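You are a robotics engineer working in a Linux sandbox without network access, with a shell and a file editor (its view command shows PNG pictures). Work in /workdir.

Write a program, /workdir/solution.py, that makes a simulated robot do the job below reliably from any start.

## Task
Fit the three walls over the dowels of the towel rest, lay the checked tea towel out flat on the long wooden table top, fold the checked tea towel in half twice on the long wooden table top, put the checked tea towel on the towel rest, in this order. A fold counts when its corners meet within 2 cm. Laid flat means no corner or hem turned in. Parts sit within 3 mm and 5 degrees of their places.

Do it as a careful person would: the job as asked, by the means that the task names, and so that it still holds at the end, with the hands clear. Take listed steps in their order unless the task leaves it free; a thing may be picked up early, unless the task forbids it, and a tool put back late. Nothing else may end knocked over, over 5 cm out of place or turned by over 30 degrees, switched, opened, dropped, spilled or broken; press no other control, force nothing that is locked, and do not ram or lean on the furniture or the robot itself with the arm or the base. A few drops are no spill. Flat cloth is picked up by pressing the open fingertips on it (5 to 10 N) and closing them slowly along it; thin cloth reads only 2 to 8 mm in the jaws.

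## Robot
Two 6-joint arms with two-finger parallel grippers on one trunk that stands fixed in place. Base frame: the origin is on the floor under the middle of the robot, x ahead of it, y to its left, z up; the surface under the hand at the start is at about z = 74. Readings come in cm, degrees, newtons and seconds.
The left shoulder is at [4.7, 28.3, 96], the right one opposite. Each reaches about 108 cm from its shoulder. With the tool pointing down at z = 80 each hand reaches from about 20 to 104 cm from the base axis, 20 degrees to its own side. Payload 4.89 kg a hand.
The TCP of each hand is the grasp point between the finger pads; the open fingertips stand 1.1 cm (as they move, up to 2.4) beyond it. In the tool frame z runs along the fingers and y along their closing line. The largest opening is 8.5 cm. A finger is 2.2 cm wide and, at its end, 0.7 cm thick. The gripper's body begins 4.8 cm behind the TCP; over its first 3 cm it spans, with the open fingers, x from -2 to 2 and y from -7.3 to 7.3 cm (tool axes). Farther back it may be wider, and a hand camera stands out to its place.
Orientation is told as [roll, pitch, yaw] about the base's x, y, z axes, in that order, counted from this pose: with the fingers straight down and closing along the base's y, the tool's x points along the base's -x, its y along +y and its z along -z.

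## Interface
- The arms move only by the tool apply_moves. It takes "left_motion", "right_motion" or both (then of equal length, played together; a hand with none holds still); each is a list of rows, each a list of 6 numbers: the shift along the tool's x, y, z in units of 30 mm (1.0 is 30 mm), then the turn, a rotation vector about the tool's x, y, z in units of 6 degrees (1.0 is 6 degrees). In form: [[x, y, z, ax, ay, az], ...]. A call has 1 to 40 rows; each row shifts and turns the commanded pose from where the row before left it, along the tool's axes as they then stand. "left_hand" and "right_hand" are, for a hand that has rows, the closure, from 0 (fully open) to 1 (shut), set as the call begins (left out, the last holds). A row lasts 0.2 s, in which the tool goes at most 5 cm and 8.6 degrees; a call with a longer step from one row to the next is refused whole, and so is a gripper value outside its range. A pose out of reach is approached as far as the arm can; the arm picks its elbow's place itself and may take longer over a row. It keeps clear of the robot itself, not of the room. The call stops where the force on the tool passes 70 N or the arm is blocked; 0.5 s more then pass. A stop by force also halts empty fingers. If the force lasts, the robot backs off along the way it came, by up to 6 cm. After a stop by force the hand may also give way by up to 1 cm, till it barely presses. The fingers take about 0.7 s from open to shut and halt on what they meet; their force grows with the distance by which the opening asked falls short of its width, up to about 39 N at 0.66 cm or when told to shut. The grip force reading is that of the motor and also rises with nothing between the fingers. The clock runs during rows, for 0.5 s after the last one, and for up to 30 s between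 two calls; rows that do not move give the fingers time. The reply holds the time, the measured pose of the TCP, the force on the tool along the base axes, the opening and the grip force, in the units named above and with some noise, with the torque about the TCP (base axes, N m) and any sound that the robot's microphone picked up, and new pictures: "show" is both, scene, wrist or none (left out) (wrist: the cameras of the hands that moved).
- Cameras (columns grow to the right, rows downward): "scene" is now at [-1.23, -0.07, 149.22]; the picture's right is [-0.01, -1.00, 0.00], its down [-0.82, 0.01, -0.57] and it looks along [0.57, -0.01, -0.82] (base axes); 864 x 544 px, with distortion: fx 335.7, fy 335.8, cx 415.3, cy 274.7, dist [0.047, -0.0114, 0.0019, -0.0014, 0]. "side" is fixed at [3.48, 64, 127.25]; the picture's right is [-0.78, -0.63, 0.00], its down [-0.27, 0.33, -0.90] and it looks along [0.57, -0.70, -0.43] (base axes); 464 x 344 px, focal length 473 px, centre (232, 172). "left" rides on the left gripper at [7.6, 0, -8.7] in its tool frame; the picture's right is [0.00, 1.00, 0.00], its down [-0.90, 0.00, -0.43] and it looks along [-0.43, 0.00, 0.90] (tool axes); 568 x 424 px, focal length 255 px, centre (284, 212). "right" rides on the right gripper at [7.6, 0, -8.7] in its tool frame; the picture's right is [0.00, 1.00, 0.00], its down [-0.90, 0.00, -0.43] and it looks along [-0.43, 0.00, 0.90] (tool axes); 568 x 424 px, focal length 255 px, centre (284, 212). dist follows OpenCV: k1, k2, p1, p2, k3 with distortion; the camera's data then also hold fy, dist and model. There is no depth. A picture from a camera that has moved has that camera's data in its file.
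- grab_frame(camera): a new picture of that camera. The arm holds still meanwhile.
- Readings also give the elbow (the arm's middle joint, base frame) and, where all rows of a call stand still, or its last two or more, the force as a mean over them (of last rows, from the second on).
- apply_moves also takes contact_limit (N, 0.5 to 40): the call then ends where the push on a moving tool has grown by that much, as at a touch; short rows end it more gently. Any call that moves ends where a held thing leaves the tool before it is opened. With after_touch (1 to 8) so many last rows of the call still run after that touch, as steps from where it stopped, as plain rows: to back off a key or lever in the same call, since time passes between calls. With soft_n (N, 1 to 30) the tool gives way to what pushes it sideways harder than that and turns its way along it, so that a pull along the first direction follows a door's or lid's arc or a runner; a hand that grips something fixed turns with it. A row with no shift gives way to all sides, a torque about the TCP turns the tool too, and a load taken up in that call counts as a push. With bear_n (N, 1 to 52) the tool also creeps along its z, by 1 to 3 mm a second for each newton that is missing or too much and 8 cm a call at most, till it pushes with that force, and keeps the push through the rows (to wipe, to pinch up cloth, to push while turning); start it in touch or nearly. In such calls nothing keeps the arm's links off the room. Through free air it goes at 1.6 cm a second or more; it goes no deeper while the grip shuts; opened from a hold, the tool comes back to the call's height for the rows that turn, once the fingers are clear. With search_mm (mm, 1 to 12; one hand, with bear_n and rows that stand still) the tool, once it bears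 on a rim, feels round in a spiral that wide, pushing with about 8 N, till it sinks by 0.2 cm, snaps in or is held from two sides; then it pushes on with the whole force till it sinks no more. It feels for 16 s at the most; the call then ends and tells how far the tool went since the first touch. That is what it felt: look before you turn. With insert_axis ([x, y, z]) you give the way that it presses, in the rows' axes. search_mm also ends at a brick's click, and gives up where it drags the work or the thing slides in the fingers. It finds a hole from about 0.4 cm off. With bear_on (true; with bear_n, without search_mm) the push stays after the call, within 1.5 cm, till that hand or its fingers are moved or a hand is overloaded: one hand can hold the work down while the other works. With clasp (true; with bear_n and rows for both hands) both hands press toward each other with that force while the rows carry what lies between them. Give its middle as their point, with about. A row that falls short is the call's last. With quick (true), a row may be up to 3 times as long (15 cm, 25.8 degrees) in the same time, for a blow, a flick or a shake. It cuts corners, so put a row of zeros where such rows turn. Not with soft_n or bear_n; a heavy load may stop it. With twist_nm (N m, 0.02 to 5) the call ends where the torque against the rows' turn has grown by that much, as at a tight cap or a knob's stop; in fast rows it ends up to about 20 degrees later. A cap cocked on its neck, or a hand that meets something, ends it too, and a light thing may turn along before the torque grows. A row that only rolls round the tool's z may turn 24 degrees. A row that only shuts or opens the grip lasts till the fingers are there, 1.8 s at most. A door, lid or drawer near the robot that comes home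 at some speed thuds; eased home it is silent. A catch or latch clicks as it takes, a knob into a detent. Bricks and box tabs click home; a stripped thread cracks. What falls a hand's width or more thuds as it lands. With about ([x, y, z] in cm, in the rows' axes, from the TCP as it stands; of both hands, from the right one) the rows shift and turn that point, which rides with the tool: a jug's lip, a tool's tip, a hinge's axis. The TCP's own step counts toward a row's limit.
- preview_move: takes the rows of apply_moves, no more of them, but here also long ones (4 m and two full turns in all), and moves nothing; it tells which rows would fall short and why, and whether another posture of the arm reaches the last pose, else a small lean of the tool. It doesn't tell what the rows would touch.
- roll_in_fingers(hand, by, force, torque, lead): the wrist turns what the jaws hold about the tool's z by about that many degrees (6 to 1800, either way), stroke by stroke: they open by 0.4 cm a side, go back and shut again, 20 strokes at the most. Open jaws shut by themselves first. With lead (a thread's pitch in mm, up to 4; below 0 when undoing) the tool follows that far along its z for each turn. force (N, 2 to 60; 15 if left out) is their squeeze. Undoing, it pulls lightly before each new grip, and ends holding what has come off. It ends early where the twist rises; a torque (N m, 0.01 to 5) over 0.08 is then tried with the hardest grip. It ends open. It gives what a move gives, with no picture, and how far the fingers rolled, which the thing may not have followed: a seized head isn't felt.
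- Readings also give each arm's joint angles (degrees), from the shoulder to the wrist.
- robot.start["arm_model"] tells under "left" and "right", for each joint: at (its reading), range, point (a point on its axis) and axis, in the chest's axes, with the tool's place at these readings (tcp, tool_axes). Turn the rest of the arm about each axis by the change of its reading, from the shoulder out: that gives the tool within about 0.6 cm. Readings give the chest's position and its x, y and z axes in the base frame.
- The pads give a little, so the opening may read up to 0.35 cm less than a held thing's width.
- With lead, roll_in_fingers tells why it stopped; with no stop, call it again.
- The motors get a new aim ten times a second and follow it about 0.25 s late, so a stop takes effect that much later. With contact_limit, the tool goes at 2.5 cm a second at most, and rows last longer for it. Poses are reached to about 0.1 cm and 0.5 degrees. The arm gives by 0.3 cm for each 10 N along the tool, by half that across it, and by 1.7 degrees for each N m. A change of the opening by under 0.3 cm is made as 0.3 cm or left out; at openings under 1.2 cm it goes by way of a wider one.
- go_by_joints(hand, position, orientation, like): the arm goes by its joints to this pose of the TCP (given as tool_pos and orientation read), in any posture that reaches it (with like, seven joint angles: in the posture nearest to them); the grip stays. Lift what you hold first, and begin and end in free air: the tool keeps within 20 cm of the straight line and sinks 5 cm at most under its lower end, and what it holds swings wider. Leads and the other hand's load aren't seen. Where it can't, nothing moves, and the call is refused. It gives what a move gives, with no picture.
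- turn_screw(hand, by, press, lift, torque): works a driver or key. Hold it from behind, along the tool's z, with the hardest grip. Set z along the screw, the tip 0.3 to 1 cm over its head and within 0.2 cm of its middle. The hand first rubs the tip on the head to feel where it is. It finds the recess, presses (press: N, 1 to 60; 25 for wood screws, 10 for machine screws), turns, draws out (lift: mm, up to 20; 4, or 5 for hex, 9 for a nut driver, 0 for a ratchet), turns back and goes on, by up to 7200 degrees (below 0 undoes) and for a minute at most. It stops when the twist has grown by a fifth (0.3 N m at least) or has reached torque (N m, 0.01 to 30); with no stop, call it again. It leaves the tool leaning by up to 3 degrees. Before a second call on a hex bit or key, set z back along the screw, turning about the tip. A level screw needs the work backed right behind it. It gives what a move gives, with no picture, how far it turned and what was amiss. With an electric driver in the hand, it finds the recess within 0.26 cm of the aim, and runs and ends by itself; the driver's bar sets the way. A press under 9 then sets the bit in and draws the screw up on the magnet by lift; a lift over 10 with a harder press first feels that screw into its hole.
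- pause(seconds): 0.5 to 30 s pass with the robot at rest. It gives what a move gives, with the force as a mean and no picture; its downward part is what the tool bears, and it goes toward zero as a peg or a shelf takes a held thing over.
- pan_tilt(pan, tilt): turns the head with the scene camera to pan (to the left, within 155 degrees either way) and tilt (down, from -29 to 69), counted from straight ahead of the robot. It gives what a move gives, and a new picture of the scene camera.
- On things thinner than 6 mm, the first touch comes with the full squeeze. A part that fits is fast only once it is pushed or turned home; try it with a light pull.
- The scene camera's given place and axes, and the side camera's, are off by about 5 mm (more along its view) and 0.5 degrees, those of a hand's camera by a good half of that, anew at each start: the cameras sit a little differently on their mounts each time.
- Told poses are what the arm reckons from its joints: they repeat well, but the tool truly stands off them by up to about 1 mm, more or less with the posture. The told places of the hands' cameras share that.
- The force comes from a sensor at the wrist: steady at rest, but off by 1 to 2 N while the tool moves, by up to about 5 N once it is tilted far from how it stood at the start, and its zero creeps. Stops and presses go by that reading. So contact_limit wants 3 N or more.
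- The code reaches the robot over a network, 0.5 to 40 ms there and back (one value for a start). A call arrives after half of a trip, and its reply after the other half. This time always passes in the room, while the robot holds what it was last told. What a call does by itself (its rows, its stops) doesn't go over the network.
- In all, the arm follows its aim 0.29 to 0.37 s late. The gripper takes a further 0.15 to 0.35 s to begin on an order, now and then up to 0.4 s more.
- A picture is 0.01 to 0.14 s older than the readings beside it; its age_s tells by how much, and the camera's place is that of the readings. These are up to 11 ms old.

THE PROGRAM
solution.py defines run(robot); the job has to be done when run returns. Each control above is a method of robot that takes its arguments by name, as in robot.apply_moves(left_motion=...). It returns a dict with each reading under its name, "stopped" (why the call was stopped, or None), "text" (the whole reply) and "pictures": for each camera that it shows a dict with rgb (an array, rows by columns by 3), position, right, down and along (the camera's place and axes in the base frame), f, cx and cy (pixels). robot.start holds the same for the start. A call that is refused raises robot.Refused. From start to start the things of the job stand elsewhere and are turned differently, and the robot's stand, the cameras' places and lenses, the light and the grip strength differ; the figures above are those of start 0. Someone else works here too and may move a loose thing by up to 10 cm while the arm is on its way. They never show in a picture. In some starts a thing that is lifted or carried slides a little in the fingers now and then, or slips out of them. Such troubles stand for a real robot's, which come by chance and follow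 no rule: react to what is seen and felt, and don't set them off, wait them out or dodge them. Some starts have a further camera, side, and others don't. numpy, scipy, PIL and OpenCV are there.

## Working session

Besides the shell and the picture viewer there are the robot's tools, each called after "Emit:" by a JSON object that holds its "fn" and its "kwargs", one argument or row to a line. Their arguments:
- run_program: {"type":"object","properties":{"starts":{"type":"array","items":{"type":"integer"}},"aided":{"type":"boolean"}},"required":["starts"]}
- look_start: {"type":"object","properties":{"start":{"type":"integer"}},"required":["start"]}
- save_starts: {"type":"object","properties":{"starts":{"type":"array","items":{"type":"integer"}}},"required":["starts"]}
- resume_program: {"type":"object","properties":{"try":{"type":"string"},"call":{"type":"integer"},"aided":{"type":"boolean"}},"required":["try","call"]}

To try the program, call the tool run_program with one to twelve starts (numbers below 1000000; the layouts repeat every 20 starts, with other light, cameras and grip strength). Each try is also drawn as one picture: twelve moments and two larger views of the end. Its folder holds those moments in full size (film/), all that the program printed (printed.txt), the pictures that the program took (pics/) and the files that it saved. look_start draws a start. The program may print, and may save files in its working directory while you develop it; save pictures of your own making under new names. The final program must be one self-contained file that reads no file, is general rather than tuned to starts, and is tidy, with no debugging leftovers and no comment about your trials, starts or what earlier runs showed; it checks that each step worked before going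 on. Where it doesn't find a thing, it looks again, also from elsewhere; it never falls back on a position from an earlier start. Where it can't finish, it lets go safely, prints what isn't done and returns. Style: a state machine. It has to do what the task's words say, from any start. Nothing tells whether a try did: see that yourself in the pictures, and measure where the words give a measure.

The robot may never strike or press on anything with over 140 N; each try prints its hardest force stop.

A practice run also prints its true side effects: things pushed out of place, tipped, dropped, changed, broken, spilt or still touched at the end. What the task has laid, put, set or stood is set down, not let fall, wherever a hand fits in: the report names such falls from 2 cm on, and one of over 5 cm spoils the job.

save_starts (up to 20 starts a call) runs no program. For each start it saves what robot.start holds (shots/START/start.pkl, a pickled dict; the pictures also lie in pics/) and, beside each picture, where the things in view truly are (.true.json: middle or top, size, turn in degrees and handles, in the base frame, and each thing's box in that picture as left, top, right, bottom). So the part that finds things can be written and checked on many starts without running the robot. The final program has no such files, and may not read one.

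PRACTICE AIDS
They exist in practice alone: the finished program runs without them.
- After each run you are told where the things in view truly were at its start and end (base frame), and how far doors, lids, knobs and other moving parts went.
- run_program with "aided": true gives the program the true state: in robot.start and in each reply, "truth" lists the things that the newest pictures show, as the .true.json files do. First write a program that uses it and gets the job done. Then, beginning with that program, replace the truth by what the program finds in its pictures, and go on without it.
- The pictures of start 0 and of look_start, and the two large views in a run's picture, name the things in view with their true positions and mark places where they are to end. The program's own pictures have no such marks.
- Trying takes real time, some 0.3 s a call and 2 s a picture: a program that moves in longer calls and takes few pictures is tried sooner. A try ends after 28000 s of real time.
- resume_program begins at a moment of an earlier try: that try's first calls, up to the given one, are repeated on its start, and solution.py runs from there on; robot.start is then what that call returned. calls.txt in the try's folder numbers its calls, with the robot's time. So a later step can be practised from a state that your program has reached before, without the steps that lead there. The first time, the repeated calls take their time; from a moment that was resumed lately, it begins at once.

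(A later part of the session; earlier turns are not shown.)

```bash
cd /workdir && sed -n 420,500p dev/cloth.py && cat dev/ylib.py dev/y1.py dev/xlib.py
```

```text
    def take_ridge(self, sheet, closed_end, open_end, ridge):
        """Pinches a line across the layers at its closed end and raises that, so that they stand together as a
        tent; then grips the tent from both sides near its open end and brings the line level."""
        rig = self.rig
        inward, line = unit(closed_end - open_end), bearing(open_end - closed_end)
        yaws = {"right": line, "left": line - 180}
        pivot = np.append(open_end + 0.5 * inward, TABLE + ridge.height)
        length = np.linalg.norm(closed_end - open_end) - 0.5 - ridge.shortening

        def on_ridge(hand, along, below, slope):
            out, up = np.append(inward, 0), np.array([0, 0, 1.0])
            cos, sin = heading(slope)
            point = pivot + along * (cos * out + sin * up) + below * (sin * out - cos * up)
            return pose_at(point, point[2], yaws[hand], lean_toward(inward, slope))

        grip = pose_at(closed_end + placed([0, 0, line], ridge.pinch_at), TABLE + ridge.thickness, line)
        rig.travel({"right": raised(grip, 10), "left": on_ridge("left", 1.0, -9, ridge.slope)},
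                   **jaws(["right"], FULL_OPENING))
        self.check_unmoved("right", sheet)
        if self.pinch_crease(grip, inward, ridge):
            raise Setback("the crease did not come into the fingers")
        rig.glide({"right": [on_ridge("right", length, ridge.depths["right"], slope)
                             for slope in np.linspace(10, ridge.slope, 5)]}, 10.0)
        self.check_hold(["right"])
        rig.glide({"left": [on_ridge("left", ridge.along, below, ridge.slope) for below in (-4, ridge.depths["left"])]},
                  8.0, **jaws(["left"], ridge.opening))
        report("   tent", rig, "left")  # DEV
        for width in (2.5, 0):
            rig.hold(["left"], **jaws(["left"], width))
        note("   squeezed", rig.opening("left"), rig.now["left_grasp_force"])  # DEV
        self.check_hold()
        rig.glide({hand: [raised(on_ridge(hand, along, ridge.depths[hand], slope),
                                 length * (heading(ridge.slope)[1] - heading(slope)[1]))
                          for slope in np.linspace(ridge.slope, 0, 6)[1:]]
                   for hand, along in (("right", length), ("left", ridge.along))}, 10.0)

    def pinch_crease(self, grip, outward, ridge):
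        return self.pinch({"right": grip}, 4.5, steps=2)

    def fold_along(self, sheet):
        """Lifts the doubled towel along its middle and lays it down toward the robot."""
        self.take_ridge(sheet, sheet.on_side([0, -1]), sheet.on_side([0, 1]), MIDDLE_RIDGE)
        yaws, span, drop = {"right": 90.0, "left": -90.0}, self.span(), TOWEL[1] / 2 - 2.2
        direction = np.array([-1.0, 0])
        end = np.array([max(self.edge + 13, 46), self.middle[1] - 10])
        if end[0] + 23 > self.far:
            end += [5, 10]
        self.carry([self.hang_point(end - 5 * direction, direction, drop)], 90, yaws, span, 9.0)
        self.lay(end - 5 * direction, direction, drop, 90, yaws, span, last=((3, 3), (0, 1.2)))
        for back, speed in ((4, 9.0), (0, 5.0)):
            self.carry([np.append(end - back * direction, TABLE + 1.2)], 90, yaws, span, speed, lean_toward(-direction, 45))
        self.let_go_of_crease(TABLE, 1.5, direction)
        self.last_seen = end + [6, 0]

    def put_on_rest(self, sheet):
        """Takes the folded towel by its last crease and lays it between the rest's walls."""
        turn, reach = sheet.frame[2], sheet.size[1] / 2 - 2
        closed_end, open_end = (sheet.on_side([-1, 0], side * reach) + placed([0, 0, turn], [0.5, -2 * side])
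                                for side in (1, -1))
        self.take_ridge(sheet, closed_end, open_end, CREASE_RIDGE)
        span, start = self.span(), (self.rig.tip("left") + self.rig.tip("right"))[:2] / 2
        self.carry([np.append(start + 12 * heading(turn), TABLE + 20)], turn + 90,
                   {hand: turn - 90 * SIDE[hand] for hand in HANDS}, span, 9.0)
        turn = wrap(self.rest[2] + 90, 180)
        yaws, away = {hand: turn - 90 * SIDE[hand] for hand in HANDS}, heading(turn)
        centre = placed(self.rest, [0, -0.8])
        end = placed([*centre, turn], [-5.0, (CREASE_RIDGE.pinch_at[0] - CREASE_RIDGE.along - 0.5) / 2])
        back, low = (20.7, 14.2) if across(heading(self.rest[2])) @ away > 0 else (19.3, 12.8)
        way = [np.append(end + back * away, PLATE_TOP + height) for back, height in
               ((back + 0.3, 18.8), (back, low), (back - 7.5, low - 2.9), (6, 2.8), (4, 1.3), (0, 1.3))]
        self.carry(way[:1], turn + 90, yaws, span, 12.0)
        self.rig.hold(HANDS, 3)
        report("   over", self.rig, "right")  # DEV
        self.carry(way[1:-1], turn + 90, yaws, span, 9.0, lean_toward(away, 22))
        self.carry(way[-1:], turn + 90, yaws, span, 5.0, lean_toward(away, 22))
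        self.let_go_of_crease(PLATE_TOP, 3.5, -away)
        self.last_seen = centre
def setup140(robot):
    patch_start(robot)
    rig = Rig(robot); f = Folder(rig, np.array([59.63, -20.45, -84.64]), 27.9)
    rig.fix["left"] = FIXL; rig.fix["right"] = FIXR
    f.last_seen = np.array([52., 20.])
    return rig, f
def see(f):
    s = Sheet(f.survey()); note("sheet", s.size, "dent", float(s.dent), "skew", float(s.skew())); return s
def touch(rig, hand, point, level, yaw=-90):
    tip = pose_at(point, level + 1.3, yaw)
    rig.glide({hand: [raised(tip, 1.5), tip]}, 12.0, **jaws([hand], 0))
    rig.hold([hand], 8, bear_n=5.0)
    rig.hold([hand], 2)
    z, F = rig.tip(hand)[2], rig.force(hand)[2]
    rig.move({hand: raised(rig.pose(hand), 2.5)}, 10.0)
    return round(float(z - level + 0.03 * F), 3), round(float(F), 1)
def probes(rig, f, sheet, spots, level=TABLE):
    c = sheet.corners[2]
    rig.travel({"left": pose_at(c, level + 8, -90)}, **jaws(["left"], 0))
    note("probes", [(s, touch(rig, "left", placed([*c, sheet.frame[2]], s), level, sheet.frame[2] - 90)) for s in spots])
def twophase(self, grip, outward, ridge):
    if ridge is not MIDDLE_RIDGE:
        return self.pinch({"right": grip}, 4.5, steps=2)
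    rig, H = self.rig, ["right"]
    edge = shifted(grip, (ridge.pinch_at[0] + PH[0]) * outward)
    rig.glide({"right": raised(edge, 0.8)}, 14.0, **jaws(H, 4.5))
    self.press(H, PRESS)
    rig.hold(H, bear_n=PRESS, **jaws(H, 3.0))
    rig.hold(H, bear_n=PRESS, **jaws(H, 1.4))
    shot("hump", rig)
    rig.move({"right": raised(rig.pose("right"), 0.6)}, 5.0, **jaws(H, 2.6))
    rig.move({"right": shifted(rig.pose("right"), -PH[1] * outward)}, 5.0)
    shot("moved", rig)
    rig.hold(H, **jaws(H, 0))
    rig.move({"right": raised(rig.pose("right"), 2)}, 8.0, **jaws(H, 0))
    note("   pinched", rig.opening("right"), rig.now["right_grasp_force"])
    shot("lifted", rig)
    return rig.opening("right") < EMPTY
def shot(tag, rig, cam="right"):
    im = rig.robot.grab_frame(camera=cam)["pictures"][cam]["rgb"][130:424, 134:434, ::-1].copy()
    _N["n"] += 1
    cv2.putText(im, "%d %s" % (_N["n"], tag), (3, 16), 0, 0.55, (0, 0, 0), 3); cv2.putText(im, "%d %s" % (_N["n"], tag), (3, 16), 0, 0.55, (255, 255, 255), 1)
    cv2.imwrite("sk_%03d_%s.png" % (_N["n"], tag), im)
PH = [0.7, 1.7]
FIXL = np.array([0.01, -0.31, 0.13, 0.04, -0.29, -0.22])
FIXR = np.array([0.02, -0.1, 0.08, 0.11, 0.28, -0.1])
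def run(robot):
    rig, f = setup140(robot); Folder.pinch_crease = twophase
    try:
        s = see(f)
        for _ in range(2):
            if abs(s.skew() + 0.1) < 0.6: break
            f.square_up(s); s = see(f)
        f.fold_across(s); s = see(f)
        note("FOLD2"); f.fold_along(s); s = see(f)
    except Setback as e:
        note("SETBACK", e)
def setup(robot, rest=(59.5, -20.5, -85.0), edge=29.1):
    patch_start(robot)
    rig = Rig(robot); f = Folder(rig, np.array(rest), edge)
    return rig, f
ORDER = {'o': (0, 1, 2, 3)}
def stack(tag, rig, camera="scene", order=None):
    """corner offsets against their mean, top layer first"""
    if "truth" not in rig.robot.start: return
    t = truth_of(rig, camera=camera) or truth_of(rig, camera="left") or truth_of(rig, camera="right")
    if t is None: note(tag, "no truth"); return
    K = np.array(t["own_corners"])[list(order or ORDER["o"])]
    gap = max(np.linalg.norm(a - b) for a in K for b in K)
    note("%-10s" % tag, "mean", K.mean(0).round(1), "dx", (K[:, 0] - K[:, 0].mean()).round(1), "dy", (K[:, 1] - K[:, 1].mean()).round(1), "z", K[:, 2], "MAX %.1f" % gap, "top", t.get("top_z"), "w %.2f %.2f" % (rig.opening("left"), rig.opening("right")))
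    return K
def profile(rig, point, tag="prof"):
    rig.travel({"left": pose_at(np.array(point[:2]) + [0, 3], point[2] + 3.0, -90, lean_toward([0, -1], 42))}, **jaws(["left"], 8.5))
    v = rig.look("left"); _N["n"] += 1
    cv2.imwrite("sk_%03d_%s.png" % (_N["n"], tag), cv2.resize(v.rgb[::-1, ::-1, ::-1][90:290, 134:434], None, fx=2, fy=2, interpolation=cv2.INTER_CUBIC))
```

```bash
cd /workdir && cat dev/core.py
```

```text
"""Fit the walls of the towel rest, lay the tea towel out, fold it twice and put it on the rest.

Lengths are in cm and angles in degrees, in the base frame. A hand's pose is
[x, y, z, yaw, lean_x, lean_y]: the tool points down, is turned by yaw about the vertical and is
then leant by the horizontal rotation vector (lean_x, lean_y).
"""
import collections
import itertools

import cv2
import numpy as np
from scipy import ndimage
from scipy.optimize import least_squares
from scipy.spatial.transform import Rotation

TABLE = 74.0
TRAVEL_LEVEL = TABLE + 20.0
HANDS = ("left", "right")
TOOL_DOWN = np.diag([-1.0, 1.0, -1.0])
CAMERA_IN_TOOL = np.array([7.6, 0.0, -8.7])
FULL_OPENING = 8.5
FINGERTIP = 2.4
FINGER_THICKNESS = 1.3
ABOVE_FINGERS = 243
QUADRANTS = np.array([[-1, -1], [1, -1], [1, 1], [-1, 1]])
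SIDE = {"left": 1, "right": -1}
PARKING = {"left": np.array([42, 50, TABLE + 32, 0, 0, 0]), "right": np.array([42, -32, TABLE + 32, 0, 0, 0])}
RIGHT_ASIDE = np.array([48, -66, TABLE + 32, 0, 0, 0])


class Setback(Exception):
    """A step did not go as planned; the state machine looks again and decides anew."""


# ---------------------------------------------------------------- geometry

def heading(angle):
    return np.array([np.cos(np.radians(angle)), np.sin(np.radians(angle))])


def bearing(vector):
    return float(np.degrees(np.arctan2(vector[1], vector[0])))


def unit(vector):
    return np.asarray(vector, float) / max(np.linalg.norm(vector), 1e-9)


def across(vector):
    return np.array([-vector[1], vector[0]], float)


def wrap(angle, period=360.0, near=0.0):
    return (angle - near + period / 2) % period - period / 2 + near


def placed(frame, local):
    """Points given in a frame (x, y, turn) on the table, in the base frame."""
    axis = heading(frame[2])
    return np.asarray(frame[:2]) + np.asarray(local, float) @ np.array([axis, across(axis)])


def seen_from(frame, points):
    """Points given in the base frame, in a frame (x, y, turn) on the table."""
    return placed([0, 0, -frame[2]], np.asarray(points)[..., :2] - frame[:2])


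def pose_at(xy, z, yaw=0.0, lean=(0.0, 0.0)):
    return np.array([xy[0], xy[1], z, yaw, lean[0], lean[1]], float)


def raised(pose, by):
    return pose + np.array([0, 0, by, 0, 0, 0])


def shifted(pose, by):
    return pose + np.array([by[0], by[1], 0, 0, 0, 0])


def tool_axes(pose):
    turn = Rotation.from_rotvec([pose[4], pose[5], 0], degrees=True) * Rotation.from_euler("z", pose[3], degrees=True)
    return turn.as_matrix() @ TOOL_DOWN


def advanced(pose, by):
    """A pose moved along its fingers."""
    return pose + np.append(by * tool_axes(pose)[:, 2], np.zeros(3))


def lean_toward(direction, angle):
    """The lean that makes the fingers point that many degrees toward a level direction."""
    return -across(unit(direction)) * angle


# ---------------------------------------------------------------- pictures

class View:
    """A picture with its camera; fix is a correction (turn in degrees, shift) in the camera's axes."""

    def __init__(self, picture, fix=np.zeros(6), rows=None):
        self.picture = picture
        self.rgb = np.ascontiguousarray(picture["rgb"][:rows])
        told = np.array([picture["right"], picture["down"], picture["along"]], float).T
        self.axes = told @ Rotation.from_rotvec(fix[:3], degrees=True).as_matrix()
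        self.eye = np.asarray(picture["position"], float) + told @ fix[3:]
        self.focal = np.array([picture["f"], picture.get("fy", picture["f"])], float)
        self.middle = np.array([picture["cx"], picture["cy"]], float) - 0.5
        self.dist = np.array(picture.get("dist", np.zeros(5)), float)

    def project(self, points):
        seen = (np.asarray(points, float) - self.eye) @ self.axes
        x, y = np.moveaxis(seen[..., :2] / np.maximum(seen[..., 2:], 1e-3), -1, 0)
        if self.dist.any():
            k1, k2, p1, p2, k3 = self.dist
            r2 = np.minimum(x * x + y * y, 3.0)
            gain = 1 + r2 * (k1 + r2 * (k2 + r2 * k3))
            x, y = (x * gain + 2 * p1 * x * y + p2 * (r2 + 2 * x * x),
                    y * gain + 2 * p2 * x * y + p1 * (r2 + 2 * y * y))
        return np.stack([x, y], -1) * self.focal + self.middle

    def rays(self, pixels):
        flat = (np.asarray(pixels, float).reshape(-1, 1, 2) - self.middle) / self.focal
        flat = cv2.undistortPoints(flat, np.eye(3), self.dist)[:, 0]
        return np.c_[flat, np.ones(len(flat))] @ self.axes.T

    def on_level(self, pixels, z):
        rays = self.rays(pixels)
        return (self.eye + rays * ((z - self.eye[2]) / rays[:, 2:]))[:, :2]


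class Plan:
    """What a view shows on the level z, drawn from above: columns run along x, rows along y."""

    def __init__(self, view, middle, size, step, z):
        self.view, self.step, self.z = view, step, z
        count = np.round(np.broadcast_to(size, 2) / step).astype(int)
        self.origin = np.asarray(middle[:2], float) - (count - 1) * step / 2
        x, y = np.meshgrid(*(self.origin[i] + step * np.arange(count[i]) for i in range(2)))
        self.pixels = view.project(np.dstack([x, y, np.full_like(x, z)])).astype(np.float32)
        self.rgb = self.draw(view.rgb.astype(np.float32))
        self.seen = self.draw(np.ones(view.rgb.shape[:2], np.float32)) > 0.99

    def draw(self, image):
        return cv2.remap(image, self.pixels[..., 0], self.pixels[..., 1], cv2.INTER_LINEAR)

    def place(self, cells):
        return self.origin + self.step * np.asarray(cells, float)

    def places(self):
        return self.place(np.dstack(np.indices(self.seen.shape)[::-1]))

    def cell(self, points):
        return (np.asarray(points, float) - self.origin) / self.step

    def sample(self, image, points):
        cells = self.cell(points)
        return ndimage.map_coordinates(image.astype(np.float32), [cells[..., 1], cells[..., 0]], order=1)

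    def disc(self, diameter):
        width = int(diameter / self.step) // 2 * 2 + 1
        return cv2.getStructuringElement(cv2.MORPH_ELLIPSE, (width, width))

    def opened(self, mask, diameter):
        return cv2.morphologyEx(mask.astype(np.uint8), cv2.MORPH_OPEN, self.disc(diameter)) > 0

    def closed(self, mask, diameter):
        return cv2.morphologyEx(mask.astype(np.uint8), cv2.MORPH_CLOSE, self.disc(diameter)) > 0


def tints(rgb, blur=1.0):
    """Redness, yellowness and brightness; the first two do not change in a shadow."""
    logs = np.log(cv2.GaussianBlur(rgb.astype(np.float32), (0, 0), blur) + 4.0)
    return logs[..., 0] - logs[..., 1], logs[..., 1] - logs[..., 2], logs.mean(-1)


def table_tints(plan):
    """The tints of the bare table top, as the commonest warm and pale colour in a plan."""
    red, yellow, bright = tints(plan.rgb)
    warm = plan.seen & (yellow > 0.13) & (red < 0.3) & (bright > 4.3)
    if warm.sum() < 50:
        return 0.17, 0.3, 5.0
    return tuple(float(np.median(t[warm])) for t in (red, yellow, bright))


# ---------------------------------------------------------------- the robot

class Rig:
    """The two arms and the cameras, moved by poses in the base frame."""

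    def __init__(self, robot):
        self.robot = robot
        self.now = robot.start
        self.yaw = {hand: 0.0 for hand in HANDS}
        self.fix = {camera: np.zeros(6) for camera in HANDS + ("scene",)}
        chest = np.array(robot.start["chest position"], float)
        self.base = {hand: chest + robot.start["arm_model"][hand]["point"][0] for hand in HANDS}

    def pose(self, hand):
        turn = Rotation.from_euler("xyz", self.now[hand + "_orientation"], degrees=True)
        up = turn.apply([0, 0, 1.0])
        lean = across(unit(up[:2])) * np.degrees(np.arccos(np.clip(up[2], -1, 1)))
        level = Rotation.from_rotvec([-lean[0], -lean[1], 0], degrees=True) * turn
        yaw = wrap(bearing(level.apply([1.0, 0, 0])), near=self.yaw[hand])
        return pose_at(self.now[hand + "_tool_pos"], self.now[hand + "_tool_pos"][2], yaw, lean)

    def opening(self, hand):
        return self.now[hand + "_grip_width"]

    def force(self, hand):
        return np.array(self.now[hand + "_ft_force"], float)

    def azimuth(self, hand, point):
        """The direction of the arm's plane when its wrist is over a point."""
        offset = np.asarray(point[:2]) - self.base[hand][:2]
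        return bearing(offset) + SIDE[hand] * np.degrees(np.arcsin(min(13.4 / np.linalg.norm(offset), 1.0)))

    def slack(self, hand, pose):
        """How far a pose lies inside the arm's reach; below zero it is out of reach."""
        fingers = tool_axes(pose)[:, 2]
        wrist = pose[:3] - 24.2 * fingers
        azimuth = self.azimuth(hand, wrist)
        outward = np.append(heading(azimuth), 0)
        last_link = unit(np.cross(fingers, np.append(across(outward), 0)))
        span = wrist - 10.0 * last_link - self.base[hand]
        stretch = np.hypot(span @ outward, span[2])
        return 80.5 - stretch

    def cramped_lean(self, hand, point):
        """The lean that keeps the wrist far enough from the arm's base while the fingers work round a point."""
        inward = self.base[hand][:2] - point
        return lean_toward(inward, np.clip(2.3 * (31.5 - np.linalg.norm(inward)), 0, 25))

    def tip(self, hand):
        """The hand's pose, told for the point where its shut fingertips meet."""
        return advanced(self.pose(hand), FINGERTIP)

    def behind_tip(self, hand, tip):
        """The hand's pose for a pose of its fingertips, leant outward as far as its reach demands."""
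        azimuth = self.azimuth(hand, tip)
        for angle in range(0, 60, 2):
            pose = advanced(pose_at(tip, tip[2], np.clip(tip[3], azimuth - 155, azimuth + 155),
                                    tip[4:] + lean_toward(heading(azimuth), angle)), -FINGERTIP)
            if self.slack(hand, pose) >= 0:
                break
        return pose

    def call(self, control, **arguments):
        try:
            self.now = getattr(self.robot, control)(**arguments)
        except self.robot.Refused as refusal:
            raise Setback(f"a move was refused: {refusal}") from refusal
        for hand in HANDS:
            self.yaw[hand] = self.pose(hand)[3]
        trace(self, control, arguments)  # DEV
        return self.now

    def rows(self, hand, path):
        """The steps in the tool's axes that take a hand through these poses, from where it stands."""
        poses = [self.pose(hand)] + list(path)
        axes = [tool_axes(pose) for pose in poses]
        return [np.r_[axes[i].T @ (poses[i + 1] - poses[i])[:3] / 3.0,
                      Rotation.from_matrix(axes[i].T @ axes[i + 1]).as_rotvec(degrees=True) / 6.0].tolist()
                for i in range(len(path))]

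    def reaches(self, hand, pose):
        """Whether a hand can come down to a pose from above."""
        rows = self.rows(hand, [(self.pose(hand) + raised(pose, 14)) / 2, raised(pose, 14), pose])
        return "fall short" not in self.robot.preview_move(**{hand + "_motion": rows})["text"]

    def play(self, paths, **options):
        """Runs each hand through its poses, one a row."""
        length = len(next(iter(paths.values())))
        rows = {hand: self.rows(hand, path) for hand, path in paths.items()}
        for first in range(0, length, 40):
            for hand in paths:
                self.yaw[hand] = paths[hand][min(first + 40, length) - 1][3]
            self.call("apply_moves", **{hand + "_motion": rows[hand][first:first + 40] for hand in paths}, **options)
            if self.now["stopped"]:
                break
        return self.now["stopped"]

    def move(self, routes, speed=22.0, **options):
        """Moves the hands together through their waypoints, in straight lines (speed in cm/s)."""
        routes = {hand: np.vstack([self.pose(hand), np.atleast_2d(route)]) for hand, route in routes.items()}
        paths = {hand: [] for hand in routes}
        for leg, pace in enumerate(np.broadcast_to(speed, len(next(iter(routes.values()))) - 1)):
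            steps = {hand: route[leg + 1] - route[leg] for hand, route in routes.items()}
            count = int(np.ceil(max(max(np.linalg.norm(step[:3]) / (0.2 * pace), np.linalg.norm(step[3:]) / 8.0, 1)
                                    for step in steps.values())))
            for hand, step in steps.items():
                paths[hand] += [routes[hand][leg] + step * (i + 1) / count for i in range(count)]
        return self.play(paths, **options)

    def go(self, routes, speed=22.0, **options):
        """A move through free air, which has to arrive."""
        self.move(routes, speed, **options)
        self.check_arrival(routes)

    def glide(self, routes, speed=18.0, **options):
        """Moves the fingertips together through their waypoints, starting and ending gently."""
        routes = {hand: np.vstack([self.tip(hand), np.atleast_2d(route)]) for hand, route in routes.items()}
        legs = np.array([np.diff(route, axis=0) for route in routes.values()])
        times = np.r_[0, np.cumsum(np.maximum(np.linalg.norm(legs[..., :3], axis=-1) / speed,
                                              np.linalg.norm(legs[..., 3:], axis=-1) / 36.0).max(0) + 1e-3)]
        count, excess = int(times[-1] / 0.2) + 3, np.inf
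        while excess > 1 and count < 400:
            pace = np.minimum(np.minimum(np.arange(count), np.arange(count)[::-1]) + 1, 3)
            moments = times[-1] * np.cumsum(pace) / pace.sum()
            paths = {hand: [self.behind_tip(hand, tip) for tip in
                            np.transpose([np.interp(moments, times, column) for column in route.T])]
                     for hand, route in routes.items()}
            steps = np.array([np.diff([self.pose(hand)] + path, axis=0) for hand, path in paths.items()])
            excess = max(np.linalg.norm(steps[..., :3], axis=-1).max() / 4.8,
                         np.linalg.norm(steps[..., 3:], axis=-1).max() / 8.3)
            count = int(count * excess) + 1
        self.play(paths, **options)
        self.check_arrival(paths)

    def travel(self, tips, **options):
        """Rises, crosses and sinks to these poses of the fingertips."""
        routes = {}
        for hand, tip in tips.items():
            here = self.tip(hand)
            level = max(tip[2], min(here[2], TRAVEL_LEVEL))
            routes[hand] = [raised(here, max(min(level, TRAVEL_LEVEL) - here[2], 0)), raised(tip, level - tip[2]), tip]
        self.glide(routes, 22.0, **options)

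    def park(self, hand, place=None):
        """Takes an empty hand out of the way."""
        place = PARKING[hand] if place is None else place
        if np.linalg.norm((self.tip(hand) - place)[:3]) > 2:
            self.travel({hand: place}, **jaws([hand], FULL_OPENING))

    def check_arrival(self, routes):
        for hand, route in routes.items():
            miss = self.pose(hand) - np.atleast_2d(route)[-1]
            if self.now["stopped"] or np.linalg.norm(miss[:3]) > 1.5 or np.linalg.norm(miss[3:]) > 5:
                note("   short", hand, self.pose(hand), np.atleast_2d(route)[-1])  # DEV
                raise Setback(f"the {hand} hand's move ended early: {self.now['stopped'] or 'out of reach'}")

    def settle(self, hand, pose):
        """Takes up what a move has left of the way."""
        for _ in range(4):
            miss = self.pose(hand) - pose
            if np.linalg.norm(miss[:3]) < 0.06 and np.abs(miss[3:]).max() < 0.22:
                break
            self.move({hand: pose}, speed=5.0)

    def hold(self, hands, rows=1, **options):
        return self.play({hand: [self.pose(hand)] * rows for hand in hands}, **options)

    def look(self, camera, rows=None):
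        return View(self.robot.grab_frame(camera=camera)["pictures"][camera], self.fix[camera], rows)


def jaws(hands, opening):
    """The arguments of a move that set these hands to an opening."""
    return {hand + "_hand": float(np.clip(1 - opening / FULL_OPENING, 0, 1)) for hand in hands}
```

```bash
cd /workdir && cat dev/clothvis.py dev/devtools.py dev/mock.py
```

```text
# ---------------------------------------------------------------- seeing the towel

TOWEL = np.array([44.5, 29.6])
# The outlines (along x, along y) of the towel when flat, folded once and folded twice.
FLAT, HALF, QUARTER = np.array([29.0, 43.8]), np.array([29.3, 22.0]), np.array([14.9, 22.0])
HEM_TURNED_IN, DOG_EARED, PUCKERED, OPEN = range(4)


class Outline:
    """The towel as a view shows it on a level: the largest patch of red squares and the lines between them."""

    def __init__(self, view, middle, size, z=TABLE + 0.3):
        self.plan = plan = Plan(view, middle, size, 0.2, z)
        table = table_tints(Plan(view, view.on_level([view.middle], z)[0], 100, 1.0, z))
        red, yellow, bright = tints(plan.rgb, 0.7)
        self.red = plan.opened(plan.seen & (bright > 2.8) & (red - yellow - table[0] + table[1] > 0.48), 0.6)
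        labels, count = ndimage.label(cv2.dilate(self.red.astype(np.uint8), plan.disc(2.2)))
        patch = labels == 1 + np.argmax(ndimage.sum(self.red, labels, range(1, max(count, 1) + 1)))
        self.mask = ndimage.binary_fill_holes(plan.closed(self.red & patch, 2.2))
        self.points = plan.place(np.argwhere(self.mask)[:, ::-1])
        self.area = len(self.points) * plan.step ** 2
        self.whole = not (patch & ~ndimage.binary_erosion(plan.seen)).any()

    def tip(self, outward, among=None):
        """The point that lies farthest in a direction, and the direction from it into the cloth."""
        points = self.points if among is None else self.points[among]
        if not len(points):
            raise Setback("the towel is not where it was seen")
        reach = points @ unit(outward)
        point = points[reach > reach.max() - 0.15].mean(0)
        around = self.points[np.linalg.norm(self.points - point, axis=1) < 4.5]
        return point, bearing(around.mean(0) - point)

    def around(self, point, radius):
        return np.linalg.norm(self.points - point, axis=1) < radius

    def covers(self, points):
        return self.plan.sample(self.mask, points) > 0.5

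    def is_blunt(self, tip):
        return self.around(tip, 4.0).sum() * self.plan.step ** 2 > 17

    def corner_state(self, tip):
        """How a corner lies, by its angle and by the small red square between its hems."""
        labels = ndimage.label(self.red & self.mask)[0][self.mask]
        nearest = np.argmin(np.linalg.norm(self.points - tip, axis=1) + 99 * (labels == 0))
        square = np.sum(labels == labels[nearest]) * self.plan.step ** 2
        return HEM_TURNED_IN if square > 4.8 else DOG_EARED if self.is_blunt(tip) else PUCKERED if square < 1.8 else OPEN

    def agrees_with(self, earlier):
        """Whether the cloth lies as in an earlier outline, wherever this one shows it."""
        plan = self.plan
        lit = ndimage.binary_erosion(plan.seen & (tints(plan.rgb)[2] > 3.5), plan.disc(2.0))
        return not plan.opened(lit & (self.mask != earlier.covers(plan.places())), 1.6).any()

    def grid_turn(self, point, radius, direction):
        """The direction of the white lines around a point, against a direction: from -45 to 45."""
        shade = cv2.GaussianBlur(self.red.astype(np.float32), (0, 0), 1.5)
        slope = cv2.Sobel(shade, cv2.CV_32F, 1, 0) + 1j * cv2.Sobel(shade, cv2.CV_32F, 0, 1)
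        slope = slope[self.mask][self.around(point, radius)]
        return wrap(np.degrees(np.angle(np.sum(slope ** 4))) / 4 - direction, 90)


class Sheet:
    """The rectangle round an outline. Its own x runs about along the base's, whichever side is longer."""

    def __init__(self, outline):
        self.outline = outline
        turn = wrap(cv2.minAreaRect(outline.points.astype(np.float32))[2], 90)
        local = placed([0, 0, -turn], outline.points)
        low, high = np.percentile(local, [0.5, 99.5], axis=0)
        self.size = (high - low) / 0.99 + outline.plan.step
        self.frame = np.append(placed([0, 0, turn], (low + high) / 2), turn)
        self.tips = [outline.tip(placed([0, 0, turn], quadrant)) for quadrant in QUADRANTS]
        self.corners = np.array([point for point, _ in self.tips])
        depth = ndimage.distance_transform_edt(~outline.mask) * outline.plan.step
        ends = QUADRANTS * self.size / 2
        self.dent = max(outline.plan.sample(depth, placed(self.frame, np.linspace(a, b, 40))).max()
                        for a, b in zip(ends, np.roll(ends, 1, axis=0)))

    def measures(self, size, under, over, dent):
        """Whether the outline fills a rectangle of this size."""
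        return bool((self.size > size - under).all() and (self.size < size + over).all() and self.dent < dent)

    def edge_tips(self, side):
        """The corners of the near (side -1) or far (1) edge, for each hand the one on its side."""
        return {"right": self.tips[0 if side < 0 else 1], "left": self.tips[3 if side < 0 else 2]}

    def corner_states(self, side):
        return [self.outline.corner_state(point) for point, _ in self.edge_tips(side).values()]

    def narrowest(self):
        """The length of the shorter of the two sides that run from near to far."""
        return np.linalg.norm(self.corners[[0, 3]] - self.corners[[1, 2]], axis=1).min()

    def skew(self):
        """How much longer the diagonal from near right to far left is than the other one."""
        return np.linalg.norm(self.corners[0] - self.corners[2]) - np.linalg.norm(self.corners[1] - self.corners[3])

    def shows_long_edge(self, side):
        """Whether the towel lies roughly open, with a long edge on the near (side -1) or far (1) side."""
        (right, _), (left, _) = self.edge_tips(side).values()
        return 37 < np.linalg.norm(left - right) < 46 and self.outline.area > 750

    def on_side(self, outward, along=0.0):
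        """The point of the outline on one side (a unit vector in the sheet's frame), this far from its middle."""
        local = placed([0, 0, -self.frame[2]], self.outline.points - self.frame[:2])
        strip = np.abs(local @ across(outward) - along) < 1.5
        return placed(self.frame, np.max(local[strip] @ outward) * np.asarray(outward) + along * across(outward))

    def on_middle_line(self, outward):
        """The point where the white line nearest to the middle of a side runs into that side."""
        end = self.on_side(outward)
        inward = -placed([0, 0, self.frame[2]], outward)
        offsets = np.arange(-2.4, 2.41, 0.1)
        grid = end + np.linspace(0.6, 4.5, 14)[:, None, None] * inward + offsets[:, None] * across(inward)
        redness = ndimage.uniform_filter1d(self.outline.plan.sample(self.outline.red, grid).mean(0), 9)
        return end + offsets[np.argmin(redness)] * across(inward)
import time as _time, pickle as _pickle
np.set_printoptions(precision=2, suppress=True, linewidth=220)
_LOG = open("log.txt", "w")
_T0 = _time.time()
_STATE = {"calls": 0, "t": 0.0}
def note(*a):
    print("[%4.0f|%5.1f]" % (_time.time() - _T0, _STATE["t"]), *[("%.2f" % x if isinstance(x, float) else x) for x in a], file=_LOG); _LOG.flush()
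_TR = open("trace.txt", "w")
def trace(rig, control, arguments):
    n = rig.now; _STATE["t"] = n["time"]
    hs = [h for h in HANDS if h + "_motion" in arguments]
    o = {k: v for k, v in arguments.items() if not k.endswith("motion")}
    print("%.1f" % n["time"], control, [len(arguments[h + "_motion"]) for h in hs], o, *["%s %s F%s w%.2f g%.0f" % (h[0], rig.pose(h), rig.force(h), rig.opening(h), n[h + "_grasp_force"]) for h in hs], n["stopped"] or "", n.get("sound", ""), file=_TR); _TR.flush()
    extra = [l for l in n["text"].split("\n") if not l.startswith(("time", "left", "right", "chest", "head"))]
    if extra: print("     ", extra, file=_TR)
def truth_of(rig, name="checked tea towel", camera="scene", key=None):
    r = rig.robot.grab_frame(camera=camera)
    t = [t for t in r.get("truth", []) if t["name"] == name and (key is None or key in t)]
    return t[0] if t else None
def corners_of(rig, tag, camera="scene"):
    t = truth_of(rig, camera=camera)
    if t is None and camera == "scene":
        t = truth_of(rig, camera="left")
    if t is None:
        note(tag, "no truth"); return None
    note(tag, t["own_corners"], t["lies_open"], t.get("top_z"))
    return np.array(t["own_corners"])

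def patch_start(robot):
    if "left_tool_pos" not in robot.start:
        robot.start.update({k: v for k, v in robot.pause(seconds=0.5).items() if k not in robot.start})
    if "arm_model" not in robot.start:
        robot.start["arm_model"] = {"left": {"point": [[6, 42, 0]]}, "right": {"point": [[6, -42, 0]]}}

_N = {"n": 0}
def report(tag, rig, camera="scene"):
    """truth of the towel, from a fresh picture"""
    if "truth" not in rig.robot.start: return None
    t = truth_of(rig, camera=camera)
    if t is None: note(tag, "no truth"); return None
    return tell(tag, t)
def tell(tag, t):
    K = np.array(t["own_corners"])
    note(tag, t["own_corners"], t["lies_open"], t.get("top_z"), "gaps", [round(float(np.linalg.norm(K[i] - K[j])), 1) for i, j in ((0, 1), (3, 2), (0, 3), (1, 2), (0, 2), (1, 3))])
    return K
_look = Rig.look
def _look2(self, camera, rows=None):
    r = self.robot.grab_frame(camera=camera)
    self.truth = r.get("truth", [])
    return View(r["pictures"][camera], self.fix[camera], rows)
Rig.look = _look2
def sketch(tag, outline, rig, tips=()):
    plan = outline.plan
    im = np.clip(plan.rgb, 0, 255).astype(np.uint8)[..., ::-1].copy()
    k = 3 if tag == "close" else 1
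    im = cv2.resize(im, None, fx=k, fy=k, interpolation=cv2.INTER_LINEAR)
    P = lambda p: tuple(int(round(v)) for v in (plan.cell(p[:2]) + 0.5) * k - 0.5)
    c, _ = cv2.findContours(cv2.resize(outline.mask.astype(np.uint8), None, fx=k, fy=k, interpolation=0), 0, 1)
    cv2.drawContours(im, c, -1, (0, 200, 0), 1)
    t = [t for t in getattr(rig, "truth", []) if t["name"] == "checked tea towel"]
    if t:
        for p in t[0]["own_corners"]: cv2.circle(im, P(np.array(p)), 3, (255, 0, 0), -1)
        if tag == "survey": tell("   seen", t[0])
    for p, d in tips: cv2.arrowedLine(im, P(p), P(p[:2] + 4 * heading(d)), (0, 255, 255), 1)
    if tag == "survey": im = im[65:-65, 65:-65]
    im = np.ascontiguousarray(np.rot90(im[::-1]))
    _N["n"] += 1
    cv2.putText(im, "%d %s %.0f" % (_N["n"], tag, _STATE["t"]), (3, 16), 0, 0.55, (0, 0, 0), 3); cv2.putText(im, "%d %s %.0f" % (_N["n"], tag, _STATE["t"]), (3, 16), 0, 0.55, (255, 255, 255), 1)
    cv2.imwrite("sk_%03d_%s.png" % (_N["n"], tag), im)
def keep(tag, joiner, view, close, wall, upright, standing):
    _N["n"] += 1
    truth = [t for t in getattr(joiner.rig, "truth", []) if "wall" in t["name"]]
    note("stray", wall.kind, wall.frame, "upright", [w.frame for w in upright], [(t["name"][0], t["centre"], t["yaw"], t["tilt"]) for t in truth])
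    _pickle.dump(dict(view=view.picture, earlier=joiner.in_order[1].picture, close=close.picture, fix=joiner.rig.fix["right"], rest=joiner.frame, edge=joiner.edge, fitted=joiner.fitted, kind=wall.kind, standing=[(w.kind, w.holes) for w in standing], truth=truth), open("stray_%03d.pkl" % _N["n"], "wb"))
    im = close.rgb[..., ::-1].copy()
    for w, c in [(wall, (0, 255, 0))] + [(u, (255, 0, 0)) for u in upright]:
        q = close.project(np.c_[w.spine()[[0, -1]], [TABLE + 2.6] * 2]).astype(int); cv2.line(im, tuple(q[0]), tuple(q[1]), c, 1)
    cv2.imwrite("sk_%03d_stray.png" % _N["n"], im)
def oops(e):
    if not isinstance(e, Setback):
        import traceback; note(traceback.format_exc())

def snap(tag, rig, hands):
    """the hanging cloth as the head sees it, drawn on its own plane"""
    if not SNAP: return
    r = rig.robot.grab_frame(camera="scene"); v = View(r["pictures"]["scene"])
    c = np.mean([rig.tip(h) for h in hands], axis=0)
    H = 38 if len(hands) == 2 else 60
    y, z = np.meshgrid(c[1] + np.arange(28, -28, -0.15), c[2] + np.arange(4, 4 - H, -0.15))
    px = v.project(np.dstack([np.full_like(y, c[0]), y, z])).astype(np.float32)
    im = cv2.remap(v.rgb, px[..., 0], px[..., 1], cv2.INTER_CUBIC)[..., ::-1].copy()
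    t = [t for t in r.get("truth", []) if t["name"] == "checked tea towel"]
    if t:
        K = np.array(t[0]["own_corners"]); note("   snap", tag, (K - c[:3]).round(1).tolist())
        for q in v.project(K):
            d = np.linalg.norm(px - q, axis=-1); i, j = np.unravel_index(d.argmin(), d.shape); cv2.circle(im, (int(j), int(i)), 3, (255, 0, 0), -1)
    _N["n"] += 1
    cv2.putText(im, "%d %s %.0f" % (_N["n"], tag, _STATE["t"]), (3, 16), 0, 0.55, (0, 0, 0), 3); cv2.putText(im, "%d %s %.0f" % (_N["n"], tag, _STATE["t"]), (3, 16), 0, 0.55, (255, 255, 255), 1)
    cv2.imwrite("sk_%03d_snap%d.png" % (_N["n"], len(hands)), im)
SNAP = True
VARIANT = [(30, 11, 4.6)]
PROFILE = [False]
def sideview(tag, rig):
    if not PROFILE[0]: return
    ims = [rig.robot.grab_frame(camera=h)["pictures"][h]["rgb"][60:330, 134:434, ::-1] for h in HANDS]
    im = np.vstack(ims).copy()
    _N["n"] += 1
    cv2.putText(im, "%d %s %.0f" % (_N["n"], tag, _STATE["t"]), (3, 16), 0, 0.55, (0, 0, 0), 3); cv2.putText(im, "%d %s %.0f" % (_N["n"], tag, _STATE["t"]), (3, 16), 0, 0.55, (255, 255, 255), 1)
    cv2.imwrite("sk_%03d_prof.png" % _N["n"], im)
"""kinematic mock with a painted towel, to catch python errors and check reach"""
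import pickle, sys, numpy as np, cv2
from scipy.spatial.transform import Rotation as R
src=''.join(open(f'/workdir/dev/{p}.py').read() for p in ['core','wallvis','walls','clothvis','cloth'])
exec(compile(src,'all.py','exec'))
np.set_printoptions(precision=1, suppress=True, linewidth=220)
VERB=[False]
def note(*a):
    if VERB[0]: print(*a)
def trace(rig,c,a):
    if VERB[0]: print('   %5.1f'%rig.now['time'],[len(a[k]) for k in a if k.endswith('motion')],rig.tip('left'),rig.tip('right'),{k:v for k,v in a.items() if not k.endswith('motion')})
import os; os.makedirs('/tmp/mock',exist_ok=True); os.chdir('/tmp/mock'); os.system('rm -f /tmp/mock/sk_*')
_n,_t=note,trace
exec(open('/workdir/dev/devtools.py').read())
note,trace=_n,_t
class Mock:
    class Refused(Exception): pass
    def __init__(s,n):
        s.start=pickle.load(open(f'/workdir/shots/{n}/start.pkl','rb')); s.now=dict(s.start); s.poly=None; s.gridturn=0; s.mind=99
    def axes(s,h): return R.from_euler('xyz',s.now[h+'_orientation'],degrees=True).as_matrix()@TOOL_DOWN
    def apply_moves(s,**a):
        s.now=dict(s.now); s.now['stopped']=None
        n=0
        for h in HANDS:
            if h+'_motion' not in a: continue
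            A=s.axes(h); p=np.array(s.now[h+'_tool_pos'],float); rows=a[h+'_motion']; n=len(rows)
            assert 1<=n<=40
            if 'contact_limit' in a and len([k for k in a if k.endswith('motion')])==2: rows=rows[:max(1,int(len(rows)*0.45))]
            for r in rows:
                r=np.array(r); assert np.linalg.norm(r[:3])*3<=(15 if a.get('quick') else 5) and np.linalg.norm(r[3:])*6<=8.6,r
                p=p+A@r[:3]*3; A=A@R.from_rotvec(r[3:]*6,degrees=True).as_matrix()
            s.now[h+'_ft_force']=[0,0,0]
            if 'bear_n' in a: s.now[h+'_ft_force']=[0,0,7]
            s.now[h+'_tool_pos']=p.tolist(); s.now[h+'_orientation']=R.from_matrix(A@TOOL_DOWN).as_euler('xyz',degrees=True).tolist()
            if h+'_hand' in a: s.now[h+'_grip_width']=max(8.5*(1-a[h+'_hand']),0.3)
        s.now['time']+=0.5+0.2*n
        return s.now
    def grab_frame(s,camera):
        if camera=='scene': pic=dict(s.start['pictures']['scene'])
        else:
            A=s.axes(camera); pic=dict(position=np.array(s.now[camera+'_tool_pos'])+A@CAMERA_IN_TOOL,right=A@[0,1,0],down=A@[-.9026,0,-.4305],along=A@[-.4305,0,.9026],f=255,cx=284,cy=212,rgb=np.zeros((424,568,3),np.uint8))
        v=View(pic); H,W=pic['rgb'].shape[:2]; px=np.dstack(np.meshgrid(np.arange(W),np.arange(H))).reshape(-1,2)
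        q=v.on_level(px,74.3); img=np.tile(np.array([200,170,125],np.uint8),(H*W,1))
        m=np.zeros((1000,1000),np.uint8); cv2.fillPoly(m,[np.round((np.array(s.poly)+[0,100])*5).astype(np.int32)],1)
        c=np.clip(np.round((q+[0,100])*5),0,999).astype(int); inside=m[c[:,1],c[:,0]]>0
        l=placed([0,0,-s.gridturn],q-s.poly[0]); white=(np.abs(l%5-2.5)<0.45).any(1)
        img[inside]=[190,50,50]; img[inside&white]=[230,225,220]
        pic['rgb']=img.reshape(H,W,3); return {'pictures':{camera:pic}}
def rect(c,size,turn=0): return placed([*c,turn],QUADRANTS*np.array(size)/2)
if __name__=='__main__':
    import json
    for n in map(int,sys.argv[1].split(',')):
        VERB[0]=len(sys.argv)>2
        m=Mock(n); rig=Rig(m)
        T=json.load(open(f'/workdir/shots/{n}/pics/000_scene.true.json')); T=T if isinstance(T,list) else T['things']
        t=[t for t in T if t['name']=='towel rest'][0]; rest=np.array([*t['centre'][:2],t['yaw']])
        edge=find_table_edge(View(m.start['pictures']['scene']),rest); f=Folder(rig,rest,edge); print(n,'edge',edge,'middle',f.middle,'rest',rest)
        def stage(name,poly,fn,gt=0):
            m.poly=np.array(poly); m.gridturn=gt; t0=rig.now['time']
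            if VERB[0]: print('==',name)
            try: o=f.survey(); fn(o); print('  ',name,'ok %.0f s'%(rig.now['time']-t0))
            except Setback as e: print('  ',name,'SETBACK',e)
        x,y=f.drag_lane(),f.middle[1]
        stage('draw',rect((edge+20,20),(20,25),20),lambda o:f.draw_out(f.handiest_tip(o),2.5))
        stage('diag',[(x,y+18),(x+9,y+6),(x+5,y-12),(x,y-22),(x-7,y-10),(x-8,y+6)],f.lay_diagonal)
        e=f.middle-[15,3]
        stage('open',[e+[0,-26],e+[23,-11],e+[16,0],e+[23,11],e+[0,26]],f.open_out,33)
        PROFILE[0]=True
        stage('again',rect(f.middle,(30,45),3),lambda o:f.lay_again(Sheet(o),-1),3)
        stage('again+',rect(f.middle,(30,45),3),lambda o:f.lay_again(Sheet(o),1),3)
        f.trailing=-f.trailing
        stage('diag',rect(f.middle,(25,44),3),lambda o:f.pull_diagonals(Sheet(o)),3)
        stage('hems',rect(f.middle,(29,44),3),lambda o:f.pull_hems(Sheet(o)),3)
        stage('across',rect(f.middle,(30,45),3),lambda o:f.fold_across(Sheet(o)),3)
        stage('along',rect(f.middle-[0,10],(30,22),2),lambda o:f.fold_along(Sheet(o)),2)
        f.put_down()
        stage('put',rect([max(edge+13,46)+4,f.middle[1]-10] if edge>27 else [55,f.middle[1]],(15,22),2),lambda o:f.put_on_rest(Sheet(o)),2)
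```

```bash
cd /workdir && cat dev/folds.py; grep -h -E "MAX|hanging" runs/035_*/log.txt runs/039_*/log.txt runs/048_*/log.txt runs/049_*/log.txt | cut -c1-230; sed -n '285,330p' runs/049_start140/calls.txt | cut -c1-200
```

```text
import sys,re,glob,numpy as np,ast
np.set_printoptions(precision=1,suppress=True,linewidth=200)
for d in sorted(sum([glob.glob(f'/workdir/runs/{r}_*') for r in sys.argv[1].split(',')],[])):
    try: L=open(d+'/log.txt').read().split('\n')
    except: continue
    last=None; prev=None; pin=[]
    for l in L:
        if 'STATE' in l and 'survey' not in l and 'check' not in l:
            last=l.split('STATE')[1].strip(); pin=[]
            if last=='fold_across' and prev is not None: print(d.split('/')[-1],'flat z',prev[0][:,2]-74,'top',prev[2],'open',prev[1])
        if 'pinched' in l or 'squeezed' in l: pin+=re.findall(r"', ([\d.]+),",l) or [l.split()[-2]]
        m=re.search(r'seen (\[\[.*\]\]) ([\d.]+) ([\d.]+)',l)
        if m:
            K=np.array(ast.literal_eval(m.group(1))); prev=(K,m.group(2),m.group(3))
            if last=='fold_across':
                P=sorted([(np.linalg.norm(K[i]-K[j]),i,j) for i in range(4) for j in range(i)])[:2]
                print('     half ',[( (K[i]-K[j]).round(1).tolist(), (K[[i,j],2]-74).round(1).tolist()) for _,i,j in P],'top',m.group(3),pin); last=None
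            elif last in('fold_along','put_on_rest'):
                o=np.argsort(K[:,2]); D=K[o]-K.mean(0)
                print('     %-5s'%last[-5:],'dx',D[:,0],'dy',D[:,1],'z',K[o,2]-74,'max3 %.1f max2 %.1f'%(max(np.linalg.norm(a-b) for a in K for b in K),max(np.linalg.norm((a-b)[:2]) for a in K for b in K)),'top',m.group(3),pin); last=None
[1632|447.0] hang       mean [67.9 24.  77.8] dx [ 1.5  1.1  0.3 -2.9] dy [ 0.4 -0.1 -0.6  0.1] z [78.2 77.4 77.6 78.1] MAX 4.4 top 92.10 w 0.53 0.32
[1660|449.8] dragged    mean [64.2 24.2 74.5] dx [ 0.8  0.9  0.2 -1.8] dy [ 0.5 -0.1 -0.4  0.2] z [74.7 74.5 74.3 74.4] MAX 2.7 top 85.10 w 0.53 0.32
[1683|452.4] laid       mean [59.6 24.4 74.6] dx [ 0.1  0.5  0.6 -1.2] dy [ 0.5 -0.  -0.5  0.2] z [74.9 74.8 74.6 74.1] MAX 2.1 top 77.70 w 0.55 0.32
[1704|454.9] leant      mean [59.4 24.4 74.7] dx [-0.1  0.4  0.5 -0.9] dy [ 0.3 -0.1 -0.5  0.2] z [75.  74.8 74.7 74.2] MAX 1.6 top 77.10 w 0.53 0.32
[1724|456.9] drag2      mean [55.7 24.2 74.7] dx [-0.2  0.2  0.4 -0.5] dy [ 0.3 -0.  -0.4  0.2] z [75.  74.9 74.7 74.3] MAX 1.2 top 77.10 w 0.53 0.32
[1733|458.2] opened     mean [55.8 24.2 74.7] dx [-0.1  0.2  0.5 -0.5] dy [ 0.3 -0.  -0.4  0.2] z [75.  74.9 74.7 74.3] MAX 1.2 top 76.60 w 1.51 1.51
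[1740|460.6] free       mean [55.8 24.2 74.7] dx [-0.1  0.2  0.5 -0.5] dy [ 0.3 -0.  -0.4  0.2] z [75.  74.9 74.7 74.3] MAX 1.2 top 75.30 w 1.51 1.51
[1747|465.1] end        mean [55.8 24.2 74.7] dx [-0.1  0.2  0.5 -0.5] dy [ 0.3 -0.  -0.4  0.2] z [75.  74.9 74.7 74.3] MAX 1.2 top 75.30 w 1.51 1.51
[  86|493.2] pinched    mean [55.6 23.4 74.7] dx [-0.1  0.2  0.4 -0.5] dy [ 0.3 -0.1 -0.5  0.2] z [75.  74.9 74.7 74.3] MAX 1.2 top 77.80 w 8.52 0.48
[ 113|496.0] tent       mean [54.3 18.2 74.8] dx [ 0.   0.2  0.1 -0.4] dy [ 0.4 -0.2 -0.6  0.3] z [75.1 74.9 74.7 74.3] MAX 1.1 top 89.80 w 8.52 0.48
[ 149|499.1] in         mean [54.1 18.  74.8] dx [ 0.1  0.2  0.2 -0.4] dy [ 0.4 -0.2 -0.6  0.3] z [75.1 74.9 74.7 74.3] MAX 1.2 top 89.80 w 6.53 0.48
[ 172|502.2] shut       mean [53.8 17.5 74.8] dx [ 0.   0.2  0.1 -0.5] dy [ 0.4 -0.1 -0.6  0.4] z [75.1 74.9 74.7 74.3] MAX 1.2 top 89.80 w 0.48 0.48
[ 194|504.8] level      mean [44.4 23.6 75.4] dx [ 1.2  0.4  0.  -1.8] dy [-0.1 -0.4 -0.4  0.8] z [75.9 75.1 75.2 75.5] MAX 3.2 top 89.90 w 0.48 0.48
[ 220|508.5] hang       mean [63.6 25.2 79.8] dx [ 1.4  0.5  0.1 -1.9] dy [-0.2 -0.3 -0.3  0.7] z [80.3 79.6 79.6 79.9] MAX 3.4 top 94.20 w 0.48 0.48
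[ 265|514.3] drag2      mean [52.6 25.  75. ] dx [-0.3  0.5  0.4 -0.7] dy [-0.1 -0.2 -0.2  0.4] z [75.7 75.  74.8 74.4] MAX 1.5 top 78.40 w 0.48 0.43
[ 282|518.2] free       mean [52.6 25.1 74.9] dx [-0.2  0.6  0.4 -0.7] dy [-0.  -0.1 -0.2  0.4] z [75.7 74.9 74.7 74.4] MAX 1.5 top 75.70 w 3.48 3.55
[1539|494.8]    hanging [ 0.6  0.2 -0.1] [-0.4 -0.1  0.5] [[36.8, 31.7, 76.5], [37.6, 31.5, 76.5], [67.0, 32.8, 76.8], [65.9, 31.3, 76.3]] 0.06 98.80 gaps [0.8, 1.9, 29.1, 29.4, 30.2, 28.3]
[1914|546.6]    hanging [ 0.1 -1.2  0.4] [-0.3  1.2  1. ] [[67.7, 24.5, 77.4], [68.1, 24.8, 79.0], [71.6, 24.6, 78.5], [70.9, 24.9, 78.4]] 0.08 93.00 gaps [1.7, 0.8, 3.4, 3.5, 4.1, 2.9]
[ 269|497.9]    hanging [ 0.7 -0.1 -0.1] [-0.1 -0.2  0.5] [[36.9, 31.4, 76.5], [37.3, 31.5, 76.5], [66.6, 32.9, 76.8], [66.2, 31.1, 76.3]] 0.06 98.70 gaps [0.4, 1.9, 29.3, 29.3, 29.7, 28.9]
[ 615|552.9]    hanging [0.2 1.1 0.2] [-0.6  0.7  1.6] [[67.8, 23.6, 76.8], [68.1, 23.8, 77.8], [70.6, 24.0, 77.4], [69.2, 23.7, 76.3]] 0.07 91.70 gaps [1.1, 1.8, 1.5, 2.5, 2.9, 1.9]
[ 743|565.3] released   mean [58.5 23.8 74.5] dx [ 0.4 -1.1 -0.   0.8] dy [-0.1  0.3  0.1 -0.1] z [74.1 74.1 74.9 75. ] MAX 2.1 top 76.00 w 1.49 1.43
285 510.4 s apply_moves
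286 513.1 s apply_moves
287 513.1 s grab_frame
288 517.7 s apply_moves
289 517.7 s grab_frame
290 519.6 s apply_moves
291 521.6 s apply_moves
292 523.1 s apply_moves
293 525.7 s apply_moves
294 527.3 s apply_moves
295 527.3 s grab_frame
296 528.9 s apply_moves
297 530.0 s apply_moves
298 530.0 s grab_frame
299 531.5 s apply_moves
300 532.5 s apply_moves
301 532.5 s grab_frame
302 535.2 s apply_moves
303 537.9 s apply_moves
304 537.9 s grab_frame
305 543.6 s apply_moves
306 545.9 s apply_moves
307 548.3 s apply_moves
308 551.6 s apply_moves
309 552.9 s apply_moves
310 552.9 s grab_frame
311 556.8 s apply_moves
312 559.3 s apply_moves
313 561.3 s apply_moves
314 562.6 s apply_moves
315 565.3 s apply_moves
316 565.3 s grab_frame
317 566.6 s apply_moves
318 569.1 s apply_moves
319 571.1 s apply_moves
320 575.2 s apply_moves
321 579.3 s apply_moves
322 579.3 s grab_frame
```

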